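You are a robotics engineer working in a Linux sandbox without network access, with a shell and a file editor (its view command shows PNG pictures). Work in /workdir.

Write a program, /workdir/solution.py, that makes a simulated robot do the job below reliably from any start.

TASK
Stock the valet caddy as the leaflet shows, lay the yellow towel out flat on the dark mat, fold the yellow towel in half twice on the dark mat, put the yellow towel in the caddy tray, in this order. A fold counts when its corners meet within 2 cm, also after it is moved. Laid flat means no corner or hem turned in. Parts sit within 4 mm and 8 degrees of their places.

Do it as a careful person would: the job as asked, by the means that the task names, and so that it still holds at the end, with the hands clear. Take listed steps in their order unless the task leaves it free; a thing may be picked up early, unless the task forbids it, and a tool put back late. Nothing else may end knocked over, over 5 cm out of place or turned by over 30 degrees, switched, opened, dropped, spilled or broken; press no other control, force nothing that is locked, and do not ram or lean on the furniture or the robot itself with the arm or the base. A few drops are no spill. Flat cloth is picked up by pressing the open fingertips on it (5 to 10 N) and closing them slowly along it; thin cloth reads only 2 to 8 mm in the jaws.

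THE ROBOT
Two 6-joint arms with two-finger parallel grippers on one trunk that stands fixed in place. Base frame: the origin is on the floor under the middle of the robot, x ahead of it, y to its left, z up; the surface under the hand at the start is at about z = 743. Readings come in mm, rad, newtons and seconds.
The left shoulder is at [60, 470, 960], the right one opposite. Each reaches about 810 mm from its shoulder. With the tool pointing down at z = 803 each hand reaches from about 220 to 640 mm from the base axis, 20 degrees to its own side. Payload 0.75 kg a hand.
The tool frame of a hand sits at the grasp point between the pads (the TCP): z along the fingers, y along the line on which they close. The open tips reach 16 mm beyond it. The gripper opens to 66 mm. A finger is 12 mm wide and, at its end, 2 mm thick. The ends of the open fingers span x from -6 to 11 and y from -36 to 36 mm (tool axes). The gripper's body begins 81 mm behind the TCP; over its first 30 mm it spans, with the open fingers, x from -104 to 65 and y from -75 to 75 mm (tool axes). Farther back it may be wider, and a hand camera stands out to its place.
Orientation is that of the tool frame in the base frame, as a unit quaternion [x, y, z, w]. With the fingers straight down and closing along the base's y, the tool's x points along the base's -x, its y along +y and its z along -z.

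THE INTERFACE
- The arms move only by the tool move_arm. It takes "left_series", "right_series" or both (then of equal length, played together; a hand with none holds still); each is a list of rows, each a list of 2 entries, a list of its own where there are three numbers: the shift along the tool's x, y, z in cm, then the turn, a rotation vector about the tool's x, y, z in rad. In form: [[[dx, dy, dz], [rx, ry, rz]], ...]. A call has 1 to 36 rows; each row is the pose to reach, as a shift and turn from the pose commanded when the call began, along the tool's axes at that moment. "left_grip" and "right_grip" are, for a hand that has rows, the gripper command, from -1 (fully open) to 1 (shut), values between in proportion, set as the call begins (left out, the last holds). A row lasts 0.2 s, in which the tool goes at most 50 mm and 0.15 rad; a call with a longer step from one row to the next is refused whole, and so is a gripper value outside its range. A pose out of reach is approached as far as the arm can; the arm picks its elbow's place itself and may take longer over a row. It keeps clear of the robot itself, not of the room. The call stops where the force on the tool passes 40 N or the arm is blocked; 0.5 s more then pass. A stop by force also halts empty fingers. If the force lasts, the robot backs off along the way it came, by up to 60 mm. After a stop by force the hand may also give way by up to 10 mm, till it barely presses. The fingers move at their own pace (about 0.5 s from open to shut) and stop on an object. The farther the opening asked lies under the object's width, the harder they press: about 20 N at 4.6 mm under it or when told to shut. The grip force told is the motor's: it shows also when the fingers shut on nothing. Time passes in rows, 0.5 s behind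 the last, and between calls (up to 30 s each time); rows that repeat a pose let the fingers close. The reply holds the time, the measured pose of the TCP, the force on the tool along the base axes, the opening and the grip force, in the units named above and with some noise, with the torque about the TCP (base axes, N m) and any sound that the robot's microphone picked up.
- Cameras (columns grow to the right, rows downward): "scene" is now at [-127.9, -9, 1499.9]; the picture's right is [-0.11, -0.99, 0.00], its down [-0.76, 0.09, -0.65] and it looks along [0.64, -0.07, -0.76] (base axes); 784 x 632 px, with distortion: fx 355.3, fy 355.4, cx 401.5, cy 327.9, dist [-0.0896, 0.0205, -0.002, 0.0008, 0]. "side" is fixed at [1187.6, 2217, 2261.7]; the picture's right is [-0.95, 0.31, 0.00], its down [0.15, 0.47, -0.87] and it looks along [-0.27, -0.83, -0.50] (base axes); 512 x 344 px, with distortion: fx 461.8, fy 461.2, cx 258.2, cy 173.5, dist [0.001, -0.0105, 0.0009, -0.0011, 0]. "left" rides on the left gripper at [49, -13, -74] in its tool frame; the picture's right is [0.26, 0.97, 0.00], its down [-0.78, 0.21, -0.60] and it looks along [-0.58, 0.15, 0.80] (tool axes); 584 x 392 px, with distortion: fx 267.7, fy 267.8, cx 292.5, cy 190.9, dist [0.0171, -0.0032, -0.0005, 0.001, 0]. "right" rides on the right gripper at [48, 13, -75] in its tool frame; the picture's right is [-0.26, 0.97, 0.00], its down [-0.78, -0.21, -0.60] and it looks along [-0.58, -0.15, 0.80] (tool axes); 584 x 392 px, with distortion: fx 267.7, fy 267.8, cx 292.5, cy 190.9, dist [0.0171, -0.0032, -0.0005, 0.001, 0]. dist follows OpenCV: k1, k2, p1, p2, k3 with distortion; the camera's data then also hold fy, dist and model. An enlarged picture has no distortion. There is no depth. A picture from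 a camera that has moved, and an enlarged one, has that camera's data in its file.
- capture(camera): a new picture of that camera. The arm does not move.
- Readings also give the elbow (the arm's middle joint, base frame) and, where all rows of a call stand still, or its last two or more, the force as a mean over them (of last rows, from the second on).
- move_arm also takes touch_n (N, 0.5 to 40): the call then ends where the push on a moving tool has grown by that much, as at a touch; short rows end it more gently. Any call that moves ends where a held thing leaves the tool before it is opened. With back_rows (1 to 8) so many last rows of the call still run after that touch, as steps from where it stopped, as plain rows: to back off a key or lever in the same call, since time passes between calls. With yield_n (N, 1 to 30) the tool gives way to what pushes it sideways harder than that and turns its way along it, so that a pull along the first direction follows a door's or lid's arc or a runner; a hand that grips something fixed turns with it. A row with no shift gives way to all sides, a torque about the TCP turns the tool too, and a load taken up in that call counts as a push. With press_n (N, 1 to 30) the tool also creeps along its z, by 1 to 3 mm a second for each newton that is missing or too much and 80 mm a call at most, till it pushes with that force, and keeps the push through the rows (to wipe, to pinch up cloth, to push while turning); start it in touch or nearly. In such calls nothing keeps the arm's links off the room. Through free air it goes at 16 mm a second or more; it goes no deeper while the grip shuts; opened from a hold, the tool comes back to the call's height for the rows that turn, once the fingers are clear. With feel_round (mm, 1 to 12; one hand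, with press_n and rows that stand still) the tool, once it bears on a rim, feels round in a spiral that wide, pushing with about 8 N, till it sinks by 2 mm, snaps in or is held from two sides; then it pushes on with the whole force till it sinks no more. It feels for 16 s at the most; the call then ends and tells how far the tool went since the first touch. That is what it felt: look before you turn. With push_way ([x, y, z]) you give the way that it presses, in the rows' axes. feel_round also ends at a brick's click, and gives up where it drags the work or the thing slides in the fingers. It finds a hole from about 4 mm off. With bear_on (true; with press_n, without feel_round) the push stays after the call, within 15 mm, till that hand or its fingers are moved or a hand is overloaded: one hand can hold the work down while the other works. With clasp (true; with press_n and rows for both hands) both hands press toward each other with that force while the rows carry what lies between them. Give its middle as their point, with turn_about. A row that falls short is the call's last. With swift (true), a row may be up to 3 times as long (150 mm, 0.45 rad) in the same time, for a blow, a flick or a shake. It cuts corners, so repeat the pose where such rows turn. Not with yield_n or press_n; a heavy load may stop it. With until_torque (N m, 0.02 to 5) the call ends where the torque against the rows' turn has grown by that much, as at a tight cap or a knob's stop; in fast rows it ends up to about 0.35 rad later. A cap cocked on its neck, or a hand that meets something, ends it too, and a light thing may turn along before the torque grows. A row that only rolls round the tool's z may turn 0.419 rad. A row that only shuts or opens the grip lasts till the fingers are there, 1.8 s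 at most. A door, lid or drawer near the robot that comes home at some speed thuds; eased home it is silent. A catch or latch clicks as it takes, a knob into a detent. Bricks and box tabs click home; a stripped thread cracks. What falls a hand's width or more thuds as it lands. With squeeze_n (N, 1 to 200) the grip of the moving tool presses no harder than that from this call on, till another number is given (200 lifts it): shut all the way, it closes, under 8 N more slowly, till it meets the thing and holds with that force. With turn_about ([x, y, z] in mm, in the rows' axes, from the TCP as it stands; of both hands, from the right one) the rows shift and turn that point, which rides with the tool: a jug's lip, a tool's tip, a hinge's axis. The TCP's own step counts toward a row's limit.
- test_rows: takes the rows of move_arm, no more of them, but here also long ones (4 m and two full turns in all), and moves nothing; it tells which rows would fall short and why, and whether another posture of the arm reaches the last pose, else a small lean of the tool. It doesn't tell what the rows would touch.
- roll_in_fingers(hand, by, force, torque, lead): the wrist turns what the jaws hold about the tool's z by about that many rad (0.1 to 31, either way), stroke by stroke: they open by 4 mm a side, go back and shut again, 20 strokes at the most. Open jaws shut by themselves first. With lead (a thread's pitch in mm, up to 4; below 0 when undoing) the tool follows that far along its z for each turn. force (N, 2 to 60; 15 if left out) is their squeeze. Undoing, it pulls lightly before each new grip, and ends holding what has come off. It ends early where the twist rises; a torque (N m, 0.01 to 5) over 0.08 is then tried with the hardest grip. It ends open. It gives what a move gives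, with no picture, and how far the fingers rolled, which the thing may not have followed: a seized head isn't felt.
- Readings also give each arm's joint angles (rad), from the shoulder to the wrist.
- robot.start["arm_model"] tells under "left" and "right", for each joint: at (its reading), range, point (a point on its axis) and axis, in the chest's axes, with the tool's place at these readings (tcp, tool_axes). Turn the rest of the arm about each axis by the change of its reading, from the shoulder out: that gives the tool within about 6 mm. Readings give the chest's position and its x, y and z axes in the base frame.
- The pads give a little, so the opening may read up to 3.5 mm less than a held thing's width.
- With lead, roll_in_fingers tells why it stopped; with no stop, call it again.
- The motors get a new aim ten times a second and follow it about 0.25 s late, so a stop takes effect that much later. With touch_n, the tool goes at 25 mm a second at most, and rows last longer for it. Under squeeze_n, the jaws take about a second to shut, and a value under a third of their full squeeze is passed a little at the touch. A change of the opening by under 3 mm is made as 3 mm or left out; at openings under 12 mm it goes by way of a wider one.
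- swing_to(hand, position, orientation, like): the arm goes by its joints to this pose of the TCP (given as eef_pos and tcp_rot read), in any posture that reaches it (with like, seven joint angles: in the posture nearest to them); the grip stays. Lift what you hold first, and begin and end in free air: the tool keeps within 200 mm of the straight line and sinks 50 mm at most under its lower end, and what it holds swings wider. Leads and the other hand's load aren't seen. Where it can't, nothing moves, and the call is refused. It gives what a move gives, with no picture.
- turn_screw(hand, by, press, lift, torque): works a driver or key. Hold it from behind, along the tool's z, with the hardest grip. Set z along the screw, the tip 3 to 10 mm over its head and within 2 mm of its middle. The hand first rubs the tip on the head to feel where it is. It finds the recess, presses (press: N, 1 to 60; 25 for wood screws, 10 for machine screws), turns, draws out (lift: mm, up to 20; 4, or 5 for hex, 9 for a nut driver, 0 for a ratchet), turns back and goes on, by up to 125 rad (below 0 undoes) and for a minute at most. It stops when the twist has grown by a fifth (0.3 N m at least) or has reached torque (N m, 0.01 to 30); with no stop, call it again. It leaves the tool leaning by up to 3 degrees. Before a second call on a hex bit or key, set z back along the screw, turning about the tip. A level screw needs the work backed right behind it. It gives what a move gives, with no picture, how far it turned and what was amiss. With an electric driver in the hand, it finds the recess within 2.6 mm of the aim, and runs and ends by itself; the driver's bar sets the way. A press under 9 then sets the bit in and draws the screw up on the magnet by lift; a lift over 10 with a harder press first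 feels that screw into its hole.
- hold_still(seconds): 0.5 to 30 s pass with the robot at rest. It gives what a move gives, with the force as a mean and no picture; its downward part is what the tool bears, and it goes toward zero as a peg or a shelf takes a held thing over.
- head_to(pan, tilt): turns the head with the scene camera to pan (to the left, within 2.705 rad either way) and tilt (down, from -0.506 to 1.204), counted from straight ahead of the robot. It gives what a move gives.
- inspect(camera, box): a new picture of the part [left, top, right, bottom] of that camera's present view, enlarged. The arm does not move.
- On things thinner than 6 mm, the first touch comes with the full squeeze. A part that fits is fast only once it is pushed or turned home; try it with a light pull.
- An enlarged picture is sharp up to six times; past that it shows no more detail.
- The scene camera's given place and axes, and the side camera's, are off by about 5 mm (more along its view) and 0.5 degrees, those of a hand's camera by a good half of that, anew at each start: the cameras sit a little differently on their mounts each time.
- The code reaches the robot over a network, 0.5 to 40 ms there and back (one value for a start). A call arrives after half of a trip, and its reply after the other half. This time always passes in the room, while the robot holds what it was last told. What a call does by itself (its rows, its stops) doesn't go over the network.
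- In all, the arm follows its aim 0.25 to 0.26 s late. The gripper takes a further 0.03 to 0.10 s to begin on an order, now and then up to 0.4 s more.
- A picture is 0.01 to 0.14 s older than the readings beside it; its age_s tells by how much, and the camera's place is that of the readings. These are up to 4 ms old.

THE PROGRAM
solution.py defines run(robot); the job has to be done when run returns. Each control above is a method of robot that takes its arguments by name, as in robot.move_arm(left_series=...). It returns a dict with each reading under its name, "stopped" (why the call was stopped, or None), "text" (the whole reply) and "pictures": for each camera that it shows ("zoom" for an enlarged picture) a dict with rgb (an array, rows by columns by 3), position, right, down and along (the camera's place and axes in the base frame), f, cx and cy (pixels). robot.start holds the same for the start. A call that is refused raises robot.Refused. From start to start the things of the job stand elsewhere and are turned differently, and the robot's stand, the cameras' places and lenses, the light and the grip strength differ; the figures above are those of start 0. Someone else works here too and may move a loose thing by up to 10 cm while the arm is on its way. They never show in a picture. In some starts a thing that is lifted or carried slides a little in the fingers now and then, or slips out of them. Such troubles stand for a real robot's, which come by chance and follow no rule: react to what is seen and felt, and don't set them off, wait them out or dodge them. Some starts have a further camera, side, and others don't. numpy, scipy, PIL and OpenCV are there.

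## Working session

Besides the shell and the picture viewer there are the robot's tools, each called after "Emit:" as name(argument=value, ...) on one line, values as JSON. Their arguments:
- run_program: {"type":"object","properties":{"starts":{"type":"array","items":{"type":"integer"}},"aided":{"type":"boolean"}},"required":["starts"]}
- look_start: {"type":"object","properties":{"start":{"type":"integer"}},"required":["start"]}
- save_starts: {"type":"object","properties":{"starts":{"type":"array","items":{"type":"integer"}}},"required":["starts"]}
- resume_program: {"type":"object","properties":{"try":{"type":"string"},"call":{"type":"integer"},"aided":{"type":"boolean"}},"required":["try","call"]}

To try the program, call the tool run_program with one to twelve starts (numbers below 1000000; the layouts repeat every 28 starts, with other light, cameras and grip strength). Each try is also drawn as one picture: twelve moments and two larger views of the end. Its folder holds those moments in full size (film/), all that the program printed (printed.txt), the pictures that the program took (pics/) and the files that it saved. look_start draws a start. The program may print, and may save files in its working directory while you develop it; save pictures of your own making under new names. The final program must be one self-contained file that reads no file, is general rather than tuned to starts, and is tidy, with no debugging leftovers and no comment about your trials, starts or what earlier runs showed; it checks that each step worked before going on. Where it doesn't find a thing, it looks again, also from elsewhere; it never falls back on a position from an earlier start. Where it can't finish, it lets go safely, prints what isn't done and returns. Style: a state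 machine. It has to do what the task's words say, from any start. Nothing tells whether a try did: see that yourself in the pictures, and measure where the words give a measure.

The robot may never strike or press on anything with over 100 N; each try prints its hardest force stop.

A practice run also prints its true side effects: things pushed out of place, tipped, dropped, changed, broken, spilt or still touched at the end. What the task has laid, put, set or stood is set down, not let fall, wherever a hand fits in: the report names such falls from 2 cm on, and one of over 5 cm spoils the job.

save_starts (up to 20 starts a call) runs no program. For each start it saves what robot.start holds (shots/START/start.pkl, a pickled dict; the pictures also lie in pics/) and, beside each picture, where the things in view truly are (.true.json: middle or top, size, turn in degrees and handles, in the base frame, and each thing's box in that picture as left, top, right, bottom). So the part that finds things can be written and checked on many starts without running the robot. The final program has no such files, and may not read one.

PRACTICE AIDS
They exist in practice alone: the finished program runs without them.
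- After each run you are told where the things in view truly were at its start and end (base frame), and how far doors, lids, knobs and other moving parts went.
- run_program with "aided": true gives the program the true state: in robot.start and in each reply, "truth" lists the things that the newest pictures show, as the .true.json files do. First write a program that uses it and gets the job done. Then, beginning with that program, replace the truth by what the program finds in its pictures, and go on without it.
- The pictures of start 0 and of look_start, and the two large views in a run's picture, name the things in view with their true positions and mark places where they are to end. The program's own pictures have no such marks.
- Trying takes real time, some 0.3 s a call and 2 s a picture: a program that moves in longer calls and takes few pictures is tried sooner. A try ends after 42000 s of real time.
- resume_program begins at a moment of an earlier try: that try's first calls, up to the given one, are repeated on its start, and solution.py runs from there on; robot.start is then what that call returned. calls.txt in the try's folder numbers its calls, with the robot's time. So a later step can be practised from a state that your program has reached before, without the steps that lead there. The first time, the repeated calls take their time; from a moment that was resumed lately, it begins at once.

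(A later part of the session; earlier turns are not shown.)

View /workdir/view/a.png

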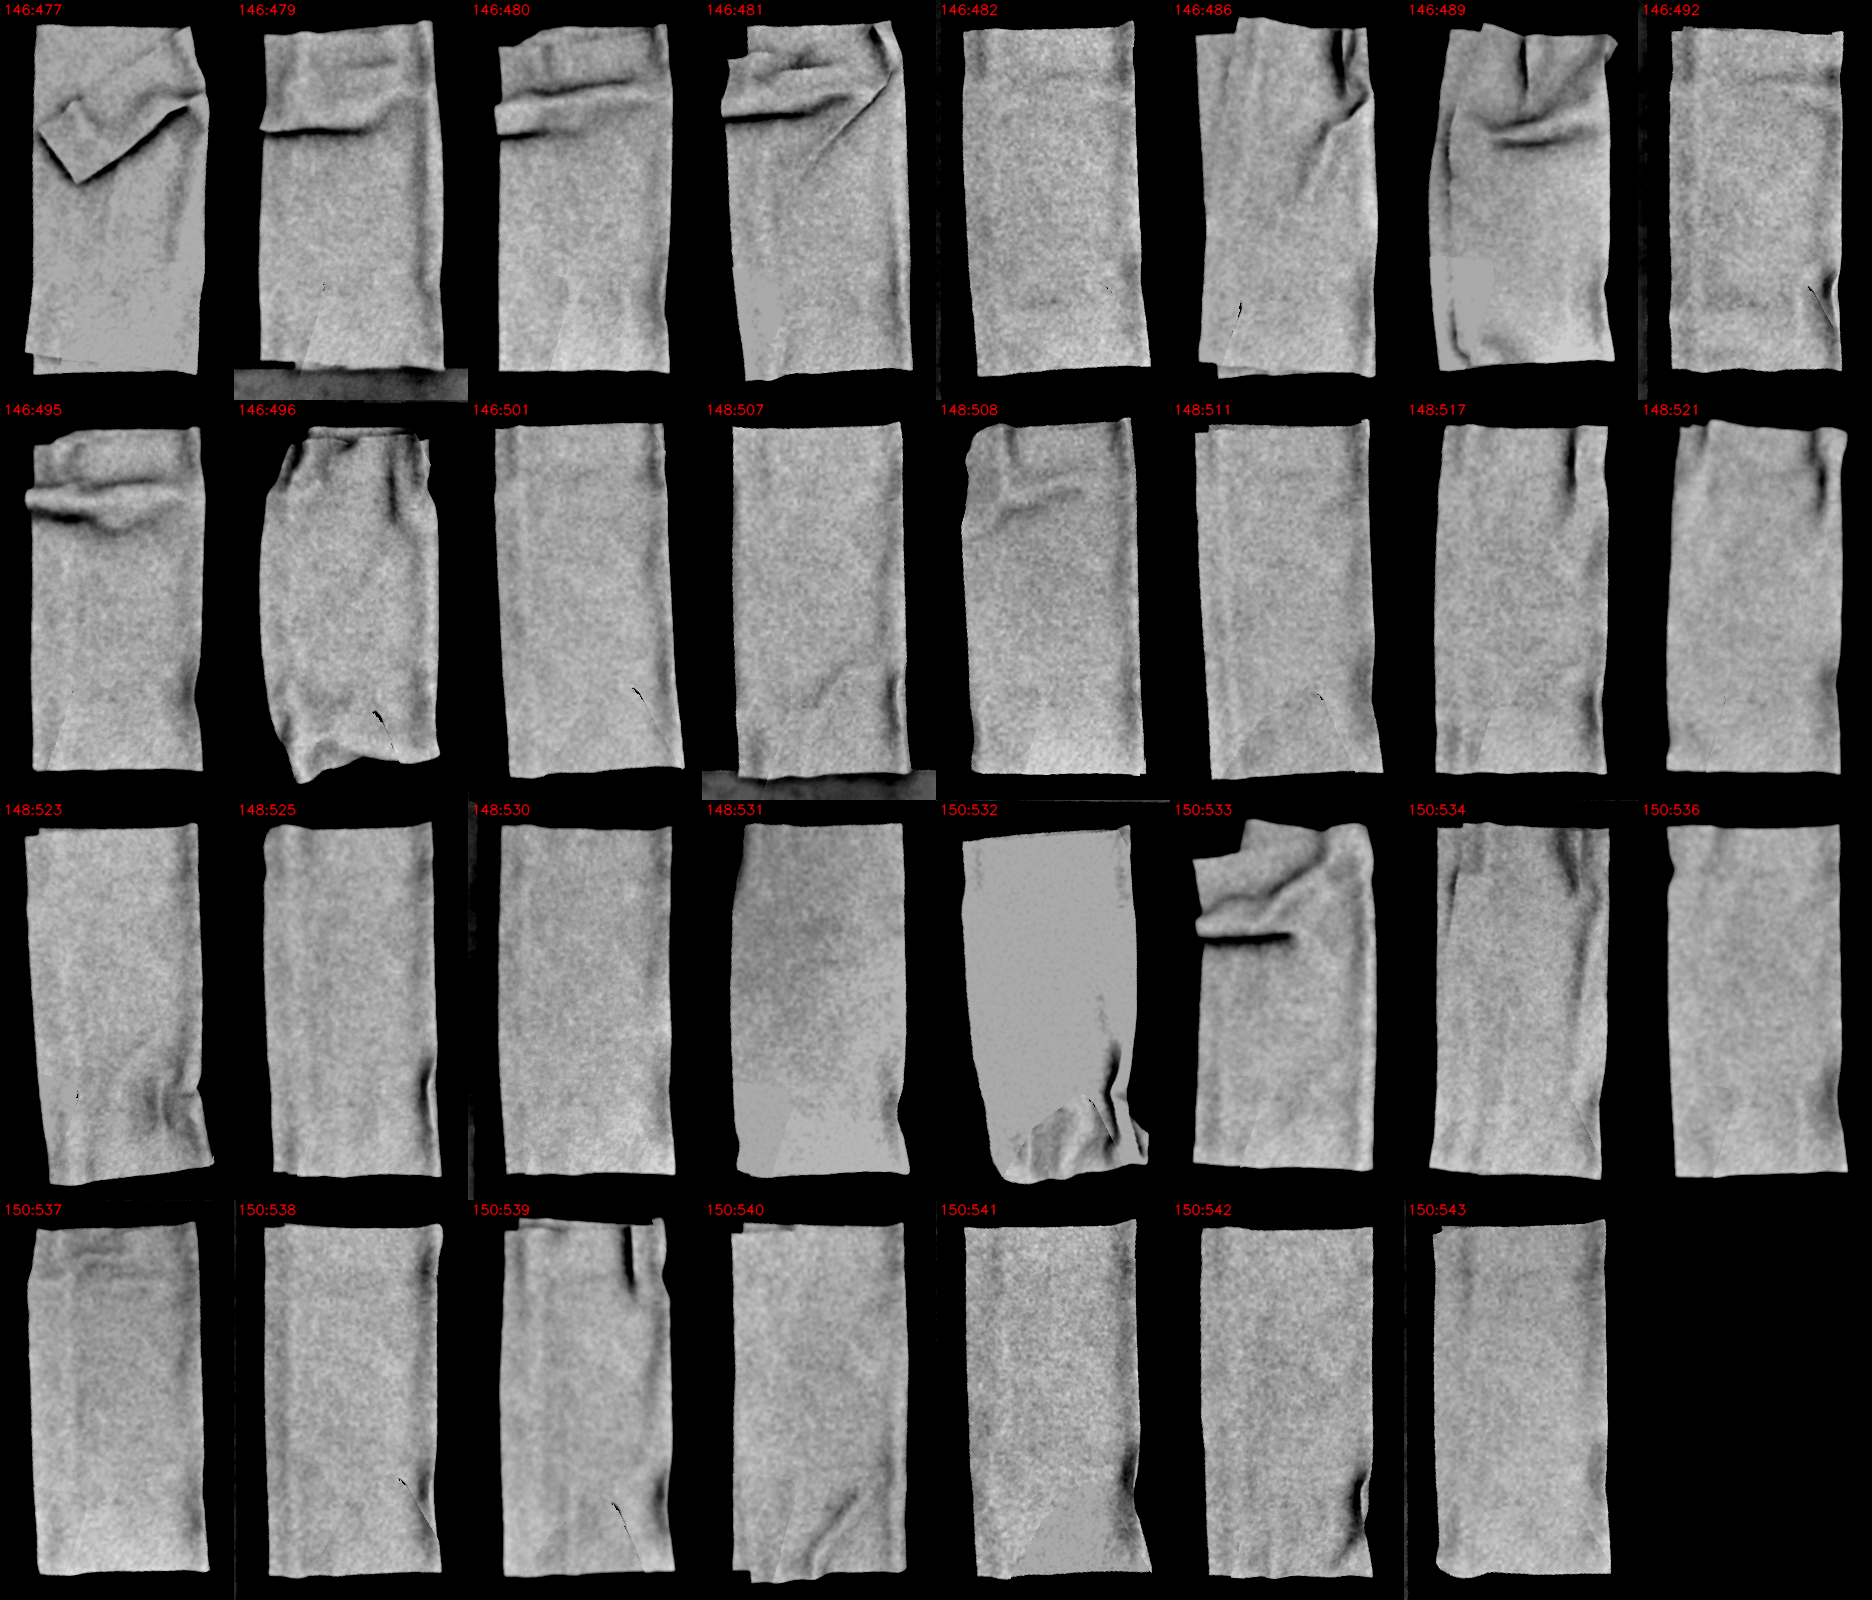

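```bash
cd /workdir; cp -r src src_150; wc -l src/*.py; cat src/90_towel_job.py
```

```text
    32 src/00_head.py
   183 src/10_geometry.py
   349 src/20_arm.py
   140 src/30_calibration.py
   312 src/40_kit.py
   261 src/50_handling.py
   253 src/60_towel.py
   386 src/70_cloth.py
   256 src/80_stock.py
   528 src/90_towel_job.py
    39 src/95_run.py
  2739 total
EASY_REACH = np.array([428.0, 0.0])         # both hands reach the near and far hem of a towel that lies here
FOLDING = [(190, 170), (146, 110), (118, 92)]    # the fingertips' way: short of the other end, and height
OVERLAP = np.array([0.0, 0.0])              # a corner is laid so far beyond the one under it, as the layers creep
RIDGE_OPENING = 50.0
MOST_PULLS = 6                              # at corners and hems, each time that the towel has been laid
TRAY_OFFSET = np.array([0.0, 11.0])         # the folded towel is drawn so far beyond the tray's middle
STRIP = np.tile([WHOLE, HALF], 2)
ASIDE = 0.52                                # the left hand's tilt that makes room for the right


class Job(Stocking):
    """The further states, which spread, fold and stow the towel."""

    def __init__(self, robot):
        super().__init__(robot)
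        self.towel = None       # its outline as last seen
        self.left_at = None     # where it was last put down
        self.shunned = None     # a point at which it has no corner to be taken
        self.layered = False    # whether its corners may lie on one another
        self.turns = {}         # for each hand that holds a corner, the yaw at which to lay it
        self.lip = False        # whether its far hem was left standing up
        self.inset = HEM_INSET  # how far from its corners that hem was held
        self.drawn = None       # the way along which it was drawn into the tray
        self.tended = []        # the strokes and pulls at it since it was laid
        self.spreads = 0        # how often it has been spread since it was opened out

    def free_near(self, spot, room=SIDE / 2 + 92):
        """The point nearest to a spot that leaves some room between itself and the stocked caddy."""
        return np.array([spot[0], max([spot[1]] + [foot[1] + room for _, foot in self.standing()])])

    def on_mat_near(self, spot):
        """The like, for the middle of the towel when it is to lie wholly on the mat."""
        play = MAT_HALF - SIDE / 2 - [9, 12]
        return np.clip(self.free_near(spot), self.mat.origin - play, self.mat.origin + play)

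    def on_mat(self, outline):
        return bool(np.all(np.abs(self.mat.local(outline.border)) < MAT_HALF + 4 * FRINGE))

    def seek_towel(self):
        spots = [self.left_at] * (self.left_at is not None) + list(self.mat.world([[100, 370], [0, 0], [0, -400]]))
        for spot in spots:
            self.towel = scan(self.rig, self.rig.arms, spot, 430 if self.towel else 330)
            if len(self.towel.border):
                self.left_at = self.towel.middle
                return self.towel
        raise Trouble("the towel is not to be seen")

    def find_towel(self):
        """Looks at the towel and decides what it needs next."""
        for arm in self.rig.arms:
            arm.obstacles = self.standing()
        outline = self.seek_towel()
        towel('scan')  # dev
        if abs(outline.box()[0].yaw) > 0.5 or not outline.measures(WHOLE, 60, 25, 90):
            return State.DRAW_OUT
        flat, lipped = outline.is_flat(), self.lip and outline.measures(WHOLE, 32, 12, 24)
        placed = abs(outline.box()[0].yaw) < 0.2 and self.on_mat(outline)
        if placed and flat:
            return State.FOLD_ONCE
        if lipped:
            return State.TURN_BACK
        if not flat and set(outline.blunt_corners()) - set(self.tended):
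            return State.STROKE
        if not flat and len(self.tended) < MOST_PULLS and any(self.stretchings()):
            return State.STRETCH
        if placed and outline.is_flat(ease=5.0):
            return State.FOLD_ONCE
        return State.SPREAD if outline.flaw(*NEAR_HEM) < 40 and self.spreads < 3 else State.DRAW_OUT

    def corner_pinch(self, arm, corner, inward, along, turn, laid_yaw, slide=STILL):
        """The place at which to pinch near a corner, so that the hand has about the laid yaw
        once it has made a turn."""
        middle = corner + (FLAP + PINCH_OPENING / 2) * inward + HEM_INSET * along
        return pinch_place(arm, middle, inward, self.level_at(middle) + 1.5, laid_yaw - turn, stroke=slide)

    def draw_out(self):
        """Hangs the towel from its best corner and draws it out along the bench."""
        rig, (left, right) = self.rig, self.rig.arms
        inner, scale = (self.towel.middle, 40) if self.shunned is None else (self.shunned, 8)
        for corner in sorted(self.towel.corners(), key=lambda corner: corner.flaw - length(corner.point - inner) / scale):
            along, inward = sorted(corner.ways, key=lambda way: way @ across(corner.inward))
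            turn = wrap(-math.pi / 4 - bearing(inward))
            slides = [-45 * along - 25 * inward, -45 * along, -70 * inward] * self.layered + [STILL]
            pinches = ((self.corner_pinch(left, corner.point, inward, along, turn, -0.7 * math.pi, slide), slide) for slide in slides)
            place, slide = next(((place, slide) for place, slide in pinches if place), (None, None))
            if place:
                break
        else:
            return self.fetch()
        trace('corner', corner.point, corner.flaw, corner.parts, place.yaw, turn, 'slide', slide)  # dev
        rig.rest(right)
        self.shunned = place.tip[:2]
        if not pinch(rig, left, place, slide):
            raise Trouble("the fingers did not catch the towel")
        drop = math.sqrt(2) * SIDE - 40
        start = np.array([max(self.mat.origin[0] - 120, 325), max(self.mat.origin[1] - 170, -160)])
        yaw = min(place.yaw + turn + 2 * math.pi * np.arange(-1, 2), key=lambda yaw: abs(yaw + 0.7))
        self.left_at, self.shunned, self.spreads = np.array([start[0], 180.0]), None, 0
        lead(rig, {left: [at(place.tip[:2] + 50 * corner.inward, MAT_Z + drop + 25)]}, speed=160)
        lead(rig, {left: [at(start, MAT_Z + drop + 25)]}, {left: yaw}, pause=4)
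        lead(rig, {left: [[start[0], y, MAT_Z + z] for y, z in ((start[1] + 100, drop - 40), (290, 50), (350, 25))]})
        towel('kite')  # dev
        return State.DOUBLE

    def fetch(self):
        """Brings a towel whose corners the left hand does not reach to the middle."""
        rig, outline = self.rig, self.towel
        points = outline.border + 35 * unit(outline.middle - outline.border)
        arm = min(rig.arms, key=lambda arm: length(outline.middle - arm.shoulder[:2]))
        middle = min([outline.middle, *points], key=lambda point: max(length(point - arm.shoulder[:2]), 580))
        rig.rest(rig.other(arm))
        places = [pinch_place(arm, middle, across(heading(yaw)), CLOTH_Z + 8, yaw)
                  for yaw in arm.azimuth(middle) + np.arange(-2.4, 2.5, 0.4)]
        if not pinch(rig, arm, max(filter(None, places), default=None,
                                   key=lambda place: clearance(place, PINCH_OPENING, self.standing()))):
            raise Trouble("the fingers did not catch the towel")
        self.lay_down([arm])
        return State.FIND_TOWEL

    def double(self):
        """Takes the towel's trailing corner with the other hand and lays the towel down
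        doubled, so that a corner next to the first one stands out on top."""
        rig, (left, right) = self.rig, self.rig.arms
        held = left.place.tip[:2]
        outline = glance(rig, right, held - 1.15 * SIDE * LEFTWARD)
        tip = outline.border[length(outline.border - held).argmax()]
        near = outline.border[length(outline.border - tip) < 80]
        inward = unit(unit(near - tip).sum(0))
        trace('tip', tip, length(tip - held), inward, [(c.point, c.flaw) for c in outline.corners()[:1]])  # dev
        self.layered = bool(length(tip - held) < 1.05 * SIDE)
        if self.layered:
            raise Trouble("the towel is not held by a corner")
        for middle, way in ((tip + 56 * inward - 13 * across(inward), inward), (tip + 35 * inward, across(inward))):
            if pinch(rig, right, pinch_place(right, middle, way, self.level_at(middle) + 1.5, 0.3)):
                break
        else:
            raise Trouble("the fingers did not catch the towel")
        drop, width = 0.72 * SIDE, span(rig) - 2
        end = np.array([DECK_X + drop + 125, max(self.mat.origin[1] + 55, -90)])
        track = laying(end, AHEAD, drop, 70.0, 24.0)
        lifted = at(between_hands(rig) - 50 * LEFTWARD, track[0, 2])
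        self.left_at = end - 80 * AHEAD
        lead(rig, abreast(rig, [lifted, track[0] + [45, 10, 0]], width),
             {right: right.place.yaw + wrap(math.pi / 2 - bearing(inward))})
        width = tauten(rig, 365.0)
        lead(rig, abreast(rig, track[:1], width), pause=3)
        towel('hang1')  # dev
        lead(rig, abreast(rig, track[1:], width), speed=110)
        unpinch(rig, {right: -LEFTWARD})
        towel('triangle')  # dev
        return State.TAKE_SECOND

    def take_second(self):
        """Takes the corner next to the one that the left hand holds."""
        rig, (left, right) = self.rig, self.rig.arms
        held = left.place.tip[:2]
        outline = glance(rig, right, held - [0.65 * SIDE, 0.65 * SIDE])
        corners = [corner for corner in outline.corners() if 0.72 < length(corner.point - held) / SIDE < 1.06]
        trace('second', [(c.point, c.flaw, length(c.point - held)) for c in corners[:2]])  # dev
        if not corners or corners[0].flaw > 8:
            raise Trouble("no second corner of the towel stands out")
        corner = corners[0]
        along, inward = sorted(corner.ways, key=lambda way: -way @ (held - corner.point))
        turn = -bearing(inward)
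        place, laid_yaw = self.corner_pinch(right, corner.point, inward, along, turn, math.pi / 2), left.place.yaw + math.pi / 4
        if length(corner.point - held) < 270:
            lead(rig, {left: [left.place.tip + 10 * UP]}, tilts={left: 0.5}, speed=10)
        if not pinch(rig, right, place):
            raise Trouble("the fingers did not catch the towel")
        self.turns = {left: laid_yaw, right: place.yaw + turn}
        return State.OPEN_OUT

    def open_out(self):
        """Lifts the towel by the two corners and lays it out toward the robot."""
        rig, middle = self.rig, self.on_mat_near(EASY_REACH - 25 * LEFTWARD)
        track = laying(middle - (SIDE / 2 - 42 - FLAP) * AHEAD, -AHEAD, SIDE - 47 - FLAP, 60.0, 23.0)
        top, width = track[0, 2], min(span(rig), SIDE - 2 * HEM_INSET - 20)
        way = unit((rig.left.place.tip - rig.right.place.tip)[:2])
        self.left_at = middle
        lead(rig, abreast(rig, [at(between_hands(rig) + 60 * AHEAD, top)], width, way))
        lead(rig, abreast(rig, [at(middle, top)], width), self.turns)
        width = tauten(rig, SIDE - HEM_INSET)
        lead(rig, abreast(rig, track[:1], width), pause=4)
        lead(rig, abreast(rig, track[1:], width), speed=110)
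        towel('laid2'); trace('span', span(rig), width)  # dev
        unpinch(rig, {arm: -AHEAD + 0.25 * arm.side * LEFTWARD for arm in rig.arms})
        self.tended, self.lip = [], False
        return State.FIND_TOWEL

    def stroke(self):
        """Strokes out a corner that is turned in."""
        number = min(set(self.towel.blunt_corners()) - set(self.tended))
        arm = self.rig.left if number in LEFT_HEM else self.rig.right
        corner, outwards = self.towel.corner(number)
        self.tended.append(number)
        trace('HEM stroke', number, self.towel.depth(corner))  # dev
        self.rig.rest(self.rig.other(arm))
        stroke_out(self.rig, arm, corner, unit(outwards.sum(0)), self.level_at(corner) + LAYER)
        return State.FIND_TOWEL

    def pulls(self, hem):
        """The ways to take the slack out of a hem, the best first: for each hand a spot and a stroke.
        One hand hardly reaches the hem on the other's side, so it may only hold the cloth down."""
        (ends, outward), (short, hollow) = self.towel.ends(hem), self.towel.slack(hem)
        ways = unit(ends - ends[::-1])
        runs = (0.5 - 0.4 * ways @ AHEAD) * short + 0.7 * hollow + 3       # pleats lie near, where the towel was held
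        yield "both ends", zip(self.rig.arms, ends, runs[:, None] * ways + 3 * outward)
        if hem in (LEFT_HEM, RIGHT_HEM):
            order = 1 if hem == LEFT_HEM else -1
            arms, (far, near), way = self.rig.arms[::order], ends[::order], order * ways[0]
            if hollow > 8:
                yield "far end", zip(arms, (far, near + 20 * way), ((runs.sum() - 3) * way + 3 * outward, STILL))
            for aside in (50, 0, -50) * bool(short > 8):
                pin = self.towel.middle + 70 * way + aside * outward
                yield "near end", zip(arms, (near, pin), (-(short + 4) * way + 3 * outward, STILL))

    def stretchings(self):
        """The pulls at slack hems that are in reach and have not been tried yet, the worst hem first."""
        slacks = {hem: self.towel.slack(hem) for hem in (LEFT_HEM, NEAR_HEM, RIGHT_HEM, FAR_HEM)}
        trace('slacks', *slacks.items())  # dev
        for hem in sorted((hem for hem in slacks if slacks[hem].sum() > 10), key=lambda hem: -slacks[hem] @ [1, 2]):
            for kind, pull in self.pulls(hem):
                if (hem, kind) not in self.tended:
                    drags = {arm: (pull_place(arm, at(spot, self.level_at(spot) + LAYER), stroke), stroke)
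                             for arm, spot, stroke in pull}
                    if all(place for place, _ in drags.values()):
                        yield (hem, kind), drags

    def stretch(self):
        """Draws the ends of a hem apart, which opens pleats and pulls out what is tucked in between them."""
        pull, drags = next(self.stretchings())
        trace('HEM', *pull, *[stroke for _, stroke in drags.values()])  # dev
        self.tended.append(pull)
        pull_apart(self.rig, drags)
        return State.FIND_TOWEL

    def turn_over(self, hem, depths, middle, pitch):
        """Takes a hem with one fingertip of each hand standing so deep within it, the first depth
        that catches it, and lays the towel out around a middle with that hem on the other side.
        Returns where the fingertips are to let go."""
        rig, way, grasps = self.rig, AHEAD if hem == NEAR_HEM else -AHEAD, []
        corners, inward = self.towel.hem(*hem)
        spots = {arm: corner + FRINGE * inward + self.inset * unit(other - corner)
                 for arm, corner, other in zip(rig.arms, corners, corners[::-1])}

        def place(arm, depth):
            held = spots[arm] + depth * inward
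            return scoop_place(arm, held, np.sign(depth) * inward, self.level_at(held), int(depth > 0), -arm.side * math.pi / 2)

        reached = {arm: [depth for depth in depths if place(arm, depth)] or depths for arm in rig.arms}
< truncated lines 264-292 >
...OWEL

    def turn_back(self):
        """Turns the towel over onto the mat by the lip, which bends the crease out of it."""
        middle, self.lip = self.on_mat_near(EASY_REACH + [12, 0]), False
        room = middle[0] - SIDE / 2 - DECK_X
        self.turn_over(FAR_HEM, [-8.0, HEM_GRASP], middle, 0.3 if room > 110 else 0.05)
        let_lie(self.rig, dict.fromkeys(self.rig.arms, -AHEAD), 20.0)
        return State.FIND_TOWEL

    def fold_once(self):
        """Pinches the towel up along its middle, so that its halves fall together, and lays it
        down with its ends near and far and its open side to the right."""
        rig, corners = self.rig, self.towel.quad()
        near_end = max(DECK_X + 105, self.mat.origin[0] - MAT_HALF[0] + 25)
        end = self.free_near([near_end + SIDE / 2, max(-40, self.mat.origin[1] - 50)], 244.0).clip(None, [math.inf, 0])
        sides = corners[:2].mean(0), corners[2:].mean(0)
        line = unit(sides[0] - sides[1])
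        c = towel('before'); Dev.before = c; trace('ERR true', corners.mean(0) - c[:, :2].mean(0))  # dev
        track, tilts = skimming(end, LEFTWARD, SIDE / 2 - 14), {rig.left: 0.25, rig.right: 0.0}
        pinch_together(rig, {arm: pinch_place(arm, side - arm.side * 50 * line, across(line), CLOTH_Z, -math.pi / 2, 1.2 * tilts[arm])
                             for arm, side in zip(rig.arms, sides)}, RIDGE_OPENING)
        self.left_at, self.shunned, self.layered = end - SIDE / 6 * LEFTWARD, end, True
        width = hoist(rig, STILL, at(end - 60 * LEFTWARD, track[0, 2] + 10), wrap(math.pi - bearing(line)), tilts)
        lead(rig, abreast(rig, track[:1], width, -AHEAD), tilts=tilts, speed=80, pause=3)
        towel('hung'); trace('ERR end', end, rig.left.place.tip, rig.right.place.tip); jaws(rig, rig.left); jaws(rig, rig.right)  # dev
        lead(rig, abreast(rig, track[1:], width, -AHEAD), tilts=tilts, speed=80)
        towel('fold1')  # dev
        let_lie(rig, dict.fromkeys(rig.arms, 0.5 * LEFTWARD))
        self.withdraw()
        return State.MATCH_ONCE

    def match_once(self):
        """Lays the upper half's edge on the lower half's at both ends. Slack would push it out
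        again, and is therefore drawn round the crease."""
        rig, arm, level = self.rig, self.rig.right, MAT_Z + 2 * LAYER
        rig.rest(rig.left)
        trace('FOLD turned', fold_dist(towel('turned')))  # dev
        if not self.seek_towel().measures(STRIP, 45, 25, 35):
            raise Trouble("the first fold is not even")
        rig.rest(rig.left)
        for number in (NEAR_RIGHT, FAR_RIGHT):
            corner, outwards = self.towel.corner(number)
            side, end = sorted(outwards, key=lambda way: way @ LEFTWARD)
            corner = self.towel.outermost(side + end)
            slack = match_edges(rig, arm, corner - 9 * side, outwards, level, side[None], np.zeros(1))[0]
            towel('swept')  # dev
            by_crease = drag_place(arm, at(corner - 60 * end - (SIDE / 2 - 40) * side, level), arm.place.yaw, -slack * side)
            if slack > 8 and by_crease:
                with Drag(rig, arm, by_crease) as drag:
                    drag.to(drag.spot - (slack - 2) * side, tries=3)
                trace('VARIANT slack', round(slack)); towel('matched')  # dev
        if not self.seek_towel().measures(STRIP, 45, 25, 35):
            raise Trouble("the first fold is not even")
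        return State.FOLD_AGAIN

    def take_end(self):
        """Scoops up both layers of the folded towel's near end; returns how far each hand holds it
        from its corner, inward and to the left."""
        rig, (left, right), offsets = self.rig, self.rig.arms, {}
        corners, inward = self.towel.hem(*NEAR_HEM)
        corners = dict(zip(rig.arms, corners))

        def place(arm, attempt=0):
            inset, tilt, dips = (-20, ASIDE, attempt + 1) if arm is left else (24, 0.0, attempt)
            grasp = END_GRASP + 4 * attempt
            held = corners[arm] + (FRINGE + grasp) * inward + inset * across(inward)
            return scoop_place(arm, held, inward, MAT_Z, 2, -math.pi / 2, tilt, grasp, 0.045 * dips)

        hover(rig, {arm: place(arm) for arm in rig.arms}, SCOOP_OPENING)
        for arm, least, most in ((right, 1.2, 7.0), (left, 1.2, 20.0)):
            for attempt in range(4):
                held = scoop(rig, arm, place(arm, attempt), inward, END_GRASP + 4 * attempt)
                trace('ERR scooped', arm.name, arm.width)  # dev
                if least < arm.width < most:
                    break
            if not has_cloth(arm):
                raise Trouble("the fingers did not catch the towel's end")
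            offsets[arm] = Frame(corners[arm], bearing(inward)).local(held)
        return offsets

    def fold_again(self):
        """Lifts the near end and draws it back till the far one is in easy reach; then lays it on that one."""
        rig, (left, right), corners = self.rig, self.rig.arms, self.towel.quad()
        way = unit(np.array([1, -1, -1, 1]) @ corners)
        offsets = self.take_end()
        width, line = 0.99 * span(rig), unit((left.place.tip - right.place.tip)[:2])
        ahead = max(EASY_REACH[0], self.mat.origin[0] - 42) - between_hands(rig)[0]
        far_end = Frame(between_hands(rig) + ahead * way, bearing(way))
        track = [at(far_end.world([-back, 0]), MAT_Z + height) for back, height in [(ahead - 10, 70)] + FOLDING]
        self.left_at, self.shunned = far_end.world([-SIDE / 4, 0]), far_end.world([-SIDE / 2, SIDE / 4])
        towel('held'); trace('ERR held', *offsets.values(), [arm.width for arm in rig.arms])  # dev
        lead(rig, abreast(rig, track[:2], width, line), tilts={left: ASIDE}, speed=90, pause=2)
        towel('pulled')  # dev
        guess = far_end.world([25, -width / 2 - offsets[right][1]])
        for tilt, stops in ((-0.22, track[2:]), (-0.36, [track[-1] + at(20 * across(way), 0.0)]), (-0.02, track[-1:])):
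            lead(rig, abreast(rig, stops, width, line), tilts={left: ASIDE, right: tilt}, speed=90, pause=3)
            view = rig.look(right)
            under = Outline([view], guess, 200).corner_near(guess, [-way, across(way)])
            keep('lower', view, guess=guess, side=-1); trace('ERR lower', guess, under)  # dev
            if under is not None:
                break
        else:
            raise Trouble("the towel's far end is not to be seen")
        spot = Frame(under, far_end.yaw).world(offsets[right] * [-1, 1] + OVERLAP)
        ends = {arm: at(spot + shift, MAT_Z + 4 * LAYER + 7)
                for arm, shift in ((right, 0), (left, (offsets[right] - offsets[left])[0] * way + width * across(way)))}
        yaw = far_end.yaw - math.pi / 2

        def room(leans):
            place = Place(np.zeros(3), yaw, leans[1] * heading(yaw) - leans[0] * way).with_tip(ends[right])
            return min(7.0, clearance(right.within_reach(place).with_tip(ends[right]), SCOOP_OPENING, right.obstacles))

        pitch, shy = max(itertools.product((0.6, 0.4, 0.2, 0.0), (0.0, 0.07, 0.14)), key=room)
        trace('shy', (pitch, shy))  # dev
        lead(rig, {arm: [end + at(-75 * way, 58.0), end + at(-45 * way, 30.0), end + 6 * UP] for arm, end in ends.items()},
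             dict.fromkeys(ends, yaw), {left: ASIDE + shy, right: shy}, {right: -pitch * way}, speed=70, pause=2)
        for _ in range(2):
            rig.go({arm: arm.place.with_tip(end) for arm, end in ends.items()}, speed=30, pause=2)
        towel('placed'); trace('ERR tips', *[arm.place.tip - end for arm, end in ends.items()])  # dev
        let_lie(rig, dict.fromkeys(ends, way))
        self.withdraw()
        return State.MATCH_AGAIN

    def match_again(self):
        """Strokes the top corner flat and lays it on the others."""
        rig, level = self.rig, MAT_Z + 4 * LAYER
        if not self.seek_towel().measures(HALF, 35, 35, 40) or self.towel.seam() > 0.14:
            raise Trouble("the second fold is not even")
        trace('FRAME', self.towel.box()[0].yaw); trace('FOLD rough', fold_dist(towel('rough')))  # dev
        rig.rest(rig.left)
        corner, outwards = self.towel.corner(FAR_RIGHT)
        stroke_out(rig, rig.right, corner, unit([2, 1] @ outwards), level)
        towel('smoothed')  # dev
        even = self.seek_towel().measures(HALF, 30, 25, 30)
        trace('FRAME', self.towel.box()[0].yaw); trace('FOLD2', fold_dist(towel('fold2')))  # dev
        if not even:
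            raise Trouble("the second fold is not even")
        return State.STOW

    def withdraw(self):
        """Raises both hands and parts them."""
        self.rig.go({arm: arm.within_reach(arm.place.at_height(HOVER_Z).shifted([-20, 90 * arm.side, 0]))
                     for arm in self.rig.arms})

    def stowings(self, held, inward):
        """The ways to take the folded towel at a point and draw it over a rim squarely into the tray,
        the best first: the hand's first and last place and the way in which it goes to the last."""
        arm, packet = self.rig.right, Frame(self.towel.quad().mean(0), bearing(inward) - math.pi / 2)
        for quarters, roll in itertools.product((2, 3, 1), (-math.pi / 2, math.pi / 2)):
            grip = scoop_place(arm, held, inward, MAT_Z, 4, roll, grasp=STACK_GRASP)
            laid = Frame(self.caddy.world(TRAY_MIDDLE), self.caddy.yaw + quarters * math.pi / 2)
            end, way = laid.world(packet.local(held) - TRAY_OFFSET), -across(heading(laid.yaw))
            corners_hidden = abs(wrap(laid.yaw - 2.1 - arm.azimuth(end))) > 2.5
            if grip is None or corners_hidden or over_rim(end, way)[0, 0] < DECK_X + 45:
                continue
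            yaw = arm.azimuth(end) + wrap(grip.yaw + laid.yaw - packet.yaw - arm.azimuth(end))
            last = Place(np.zeros(3), yaw, grip.tilt * heading(yaw)).with_tip(at(end, TRAY_Z + 14))
            gap = min(clearance(place, SCOOP_OPENING, arm.obstacles) for place in (last, last.shifted(at(10 * way, 20.0))))
            if gap > 5 and abs(yaw - arm.azimuth(end)) < 2.2 and arm.reaches(last, last.shifted(at(25 * way, 30.0))):
                trace('LAID', quarters, roll, laid.yaw - packet.yaw + self.towel.box()[0].yaw, 0, 0)  # dev
                yield grip, last, way

    def stow(self):
        """Takes the folded towel by the crease that wraps all its layers and draws it over the rim into the tray."""
        rig, arm = self.rig, self.rig.right
        rig.rest(rig.left)
        self.locate_caddy()
        corners, inward = self.towel.hem(*NEAR_HEM)
        place, last, way = next(self.stowings(np.mean(corners, 0) + STACK_GRASP * inward, inward), [None] * 3)
        if place is None:
            raise Trouble("the folded towel or the tray is out of reach")
        held = scoop(rig, arm, place, inward, STACK_GRASP)
        if not has_cloth(arm):
            raise Trouble("the fingers did not catch the folded towel")
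        trace('FOLD held', fold_dist(towel('held3')), arm.width, place.tilt); hanging(rig, arm, 0)  # dev
        drop, tilts, self.drawn = STACK_DROP, {arm: place.tilt}, way
        track = over_rim(last.tip[:2], way)
        high = HOLE_Z + BOTTLE.height + drop + 45
        self.left_at, self.shunned = self.caddy.world(TRAY_MIDDLE), track[-1, :2] - SIDE / 4 * across(way)
        lead(rig, {arm: [at(held + 20 * inward, MAT_Z + 0.5 * drop), at(held + 0.6 * drop * inward, MAT_Z + drop),
                         at(held + 0.6 * drop * inward, high)]}, tilts=tilts, speed=90)
        hanging(rig, arm, 60)  # dev
        lead(rig, {arm: [at(track[0], high)]}, {arm: last.yaw}, tilts, speed=100)
        hanging(rig, arm, 60)  # dev
        lead(rig, {arm: track[:1]}, tilts=tilts, pause=3)
        lead(rig, {arm: track[1:]}, tilts=tilts, speed=70)
        trace('FOLD in', fold_dist(towel('in'))); jaws(rig, arm)  # dev
        let_lie(rig, {arm: 0.6 * way})
        return State.CHECK_TRAY

    def check_tray(self):
        """Lays the top corner, which creeps as the towel is moved, on the others again."""
        rig, arm = self.rig, self.rig.right
        self.towel = scan(rig, [arm], self.left_at, 330)
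        c = towel('tray'); trace('TRAY', self.caddy.local(self.towel.middle) - TRAY_MIDDLE, fold_dist(c))  # dev
        if self.towel.measures(HALF, 45, 35, 50):
            number = length(self.towel.quad() - self.shunned).argmax()
            outwards = self.towel.corner(number)[1]
            corner = self.towel.outermost(outwards.sum(0))
            senses = np.where(outwards @ self.drawn < -0.5, 1, -1)
            match_edges(rig, arm, corner, outwards, TRAY_Z + 4 * LAYER, outwards, senses)
            self.towel = scan(rig, [arm], self.left_at, 330)
            trace('FINAL', fold_dist(towel('tidied')))  # dev
        if not self.towel.measures(HALF, 45, 35, 50):
            raise Trouble("the towel does not lie folded in the tray")
        rig.rest(arm)
        return State.DONE

    def lay_down(self, holders):
        """Puts down the towel, however it hangs from the hands, where both reach it."""
        rig = self.rig
        if len(holders) == 2 and span(rig) < 200:
            rig.stay([holders.pop()], 3, opening=SCOOP_OPENING)
        for arm in set(rig.arms) - set(holders):
            rig.rest(arm)
        drop = SIDE if len(holders) == 2 else 1.3 * SIDE
        yaws = {arm: np.clip(arm.place.yaw, *arm.azimuth(EASY_REACH) + np.array([-2.0, 2.0])) for arm in holders}
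        width = min(span(rig), SIDE - 2 * HEM_INSET) * (len(holders) - 1)
        track = np.array([at(EASY_REACH + [x, 0], MAT_Z + z) for x, z in ((170, drop + 30), (150, 0.8 * drop), (-110, 15))])
        self.left_at, self.shunned = EASY_REACH, track[-1, :2]
        lead(rig, {arm: [at(arm.place.tip, track[0, 2]), *abreast(rig, track, width)[arm]] for arm in holders}, yaws)
        let_lie(rig, {arm: -AHEAD for arm in holders})

    def let_go(self):
        """Puts down whatever the hands hold."""
        super().let_go()
        holders = [arm for arm in self.rig.arms if has_cloth(arm)]
        if any(arm.place.tip[2] > MAT_Z + 45 for arm in holders):
            self.lay_down(holders)
        elif holders:
            self.shunned = holders[0].place.tip[:2]
            let_lie(self.rig, {arm: STILL for arm in holders})

    def recover(self):
        """Lets go with care; failing that, lowers the hands that hold the towel where they are and opens them."""
        for _ in range(2):
            with suppress(Trouble):
                return self.let_go()
        for arm in self.rig.arms:
            if not arm.load:
                with suppress(Trouble):
                    self.rig.move({arm: arm.within_reach(arm.place.at_height(min(arm.place.point[2], HOVER_Z)))}, speed=60)
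                with suppress(Trouble):
                    self.rig.stay([arm], 3, opening=SCOOP_OPENING)

    def stand_clear(self):
        for arm in self.rig.arms:
            with suppress(Trouble):
                self.rig.rest(arm)
```

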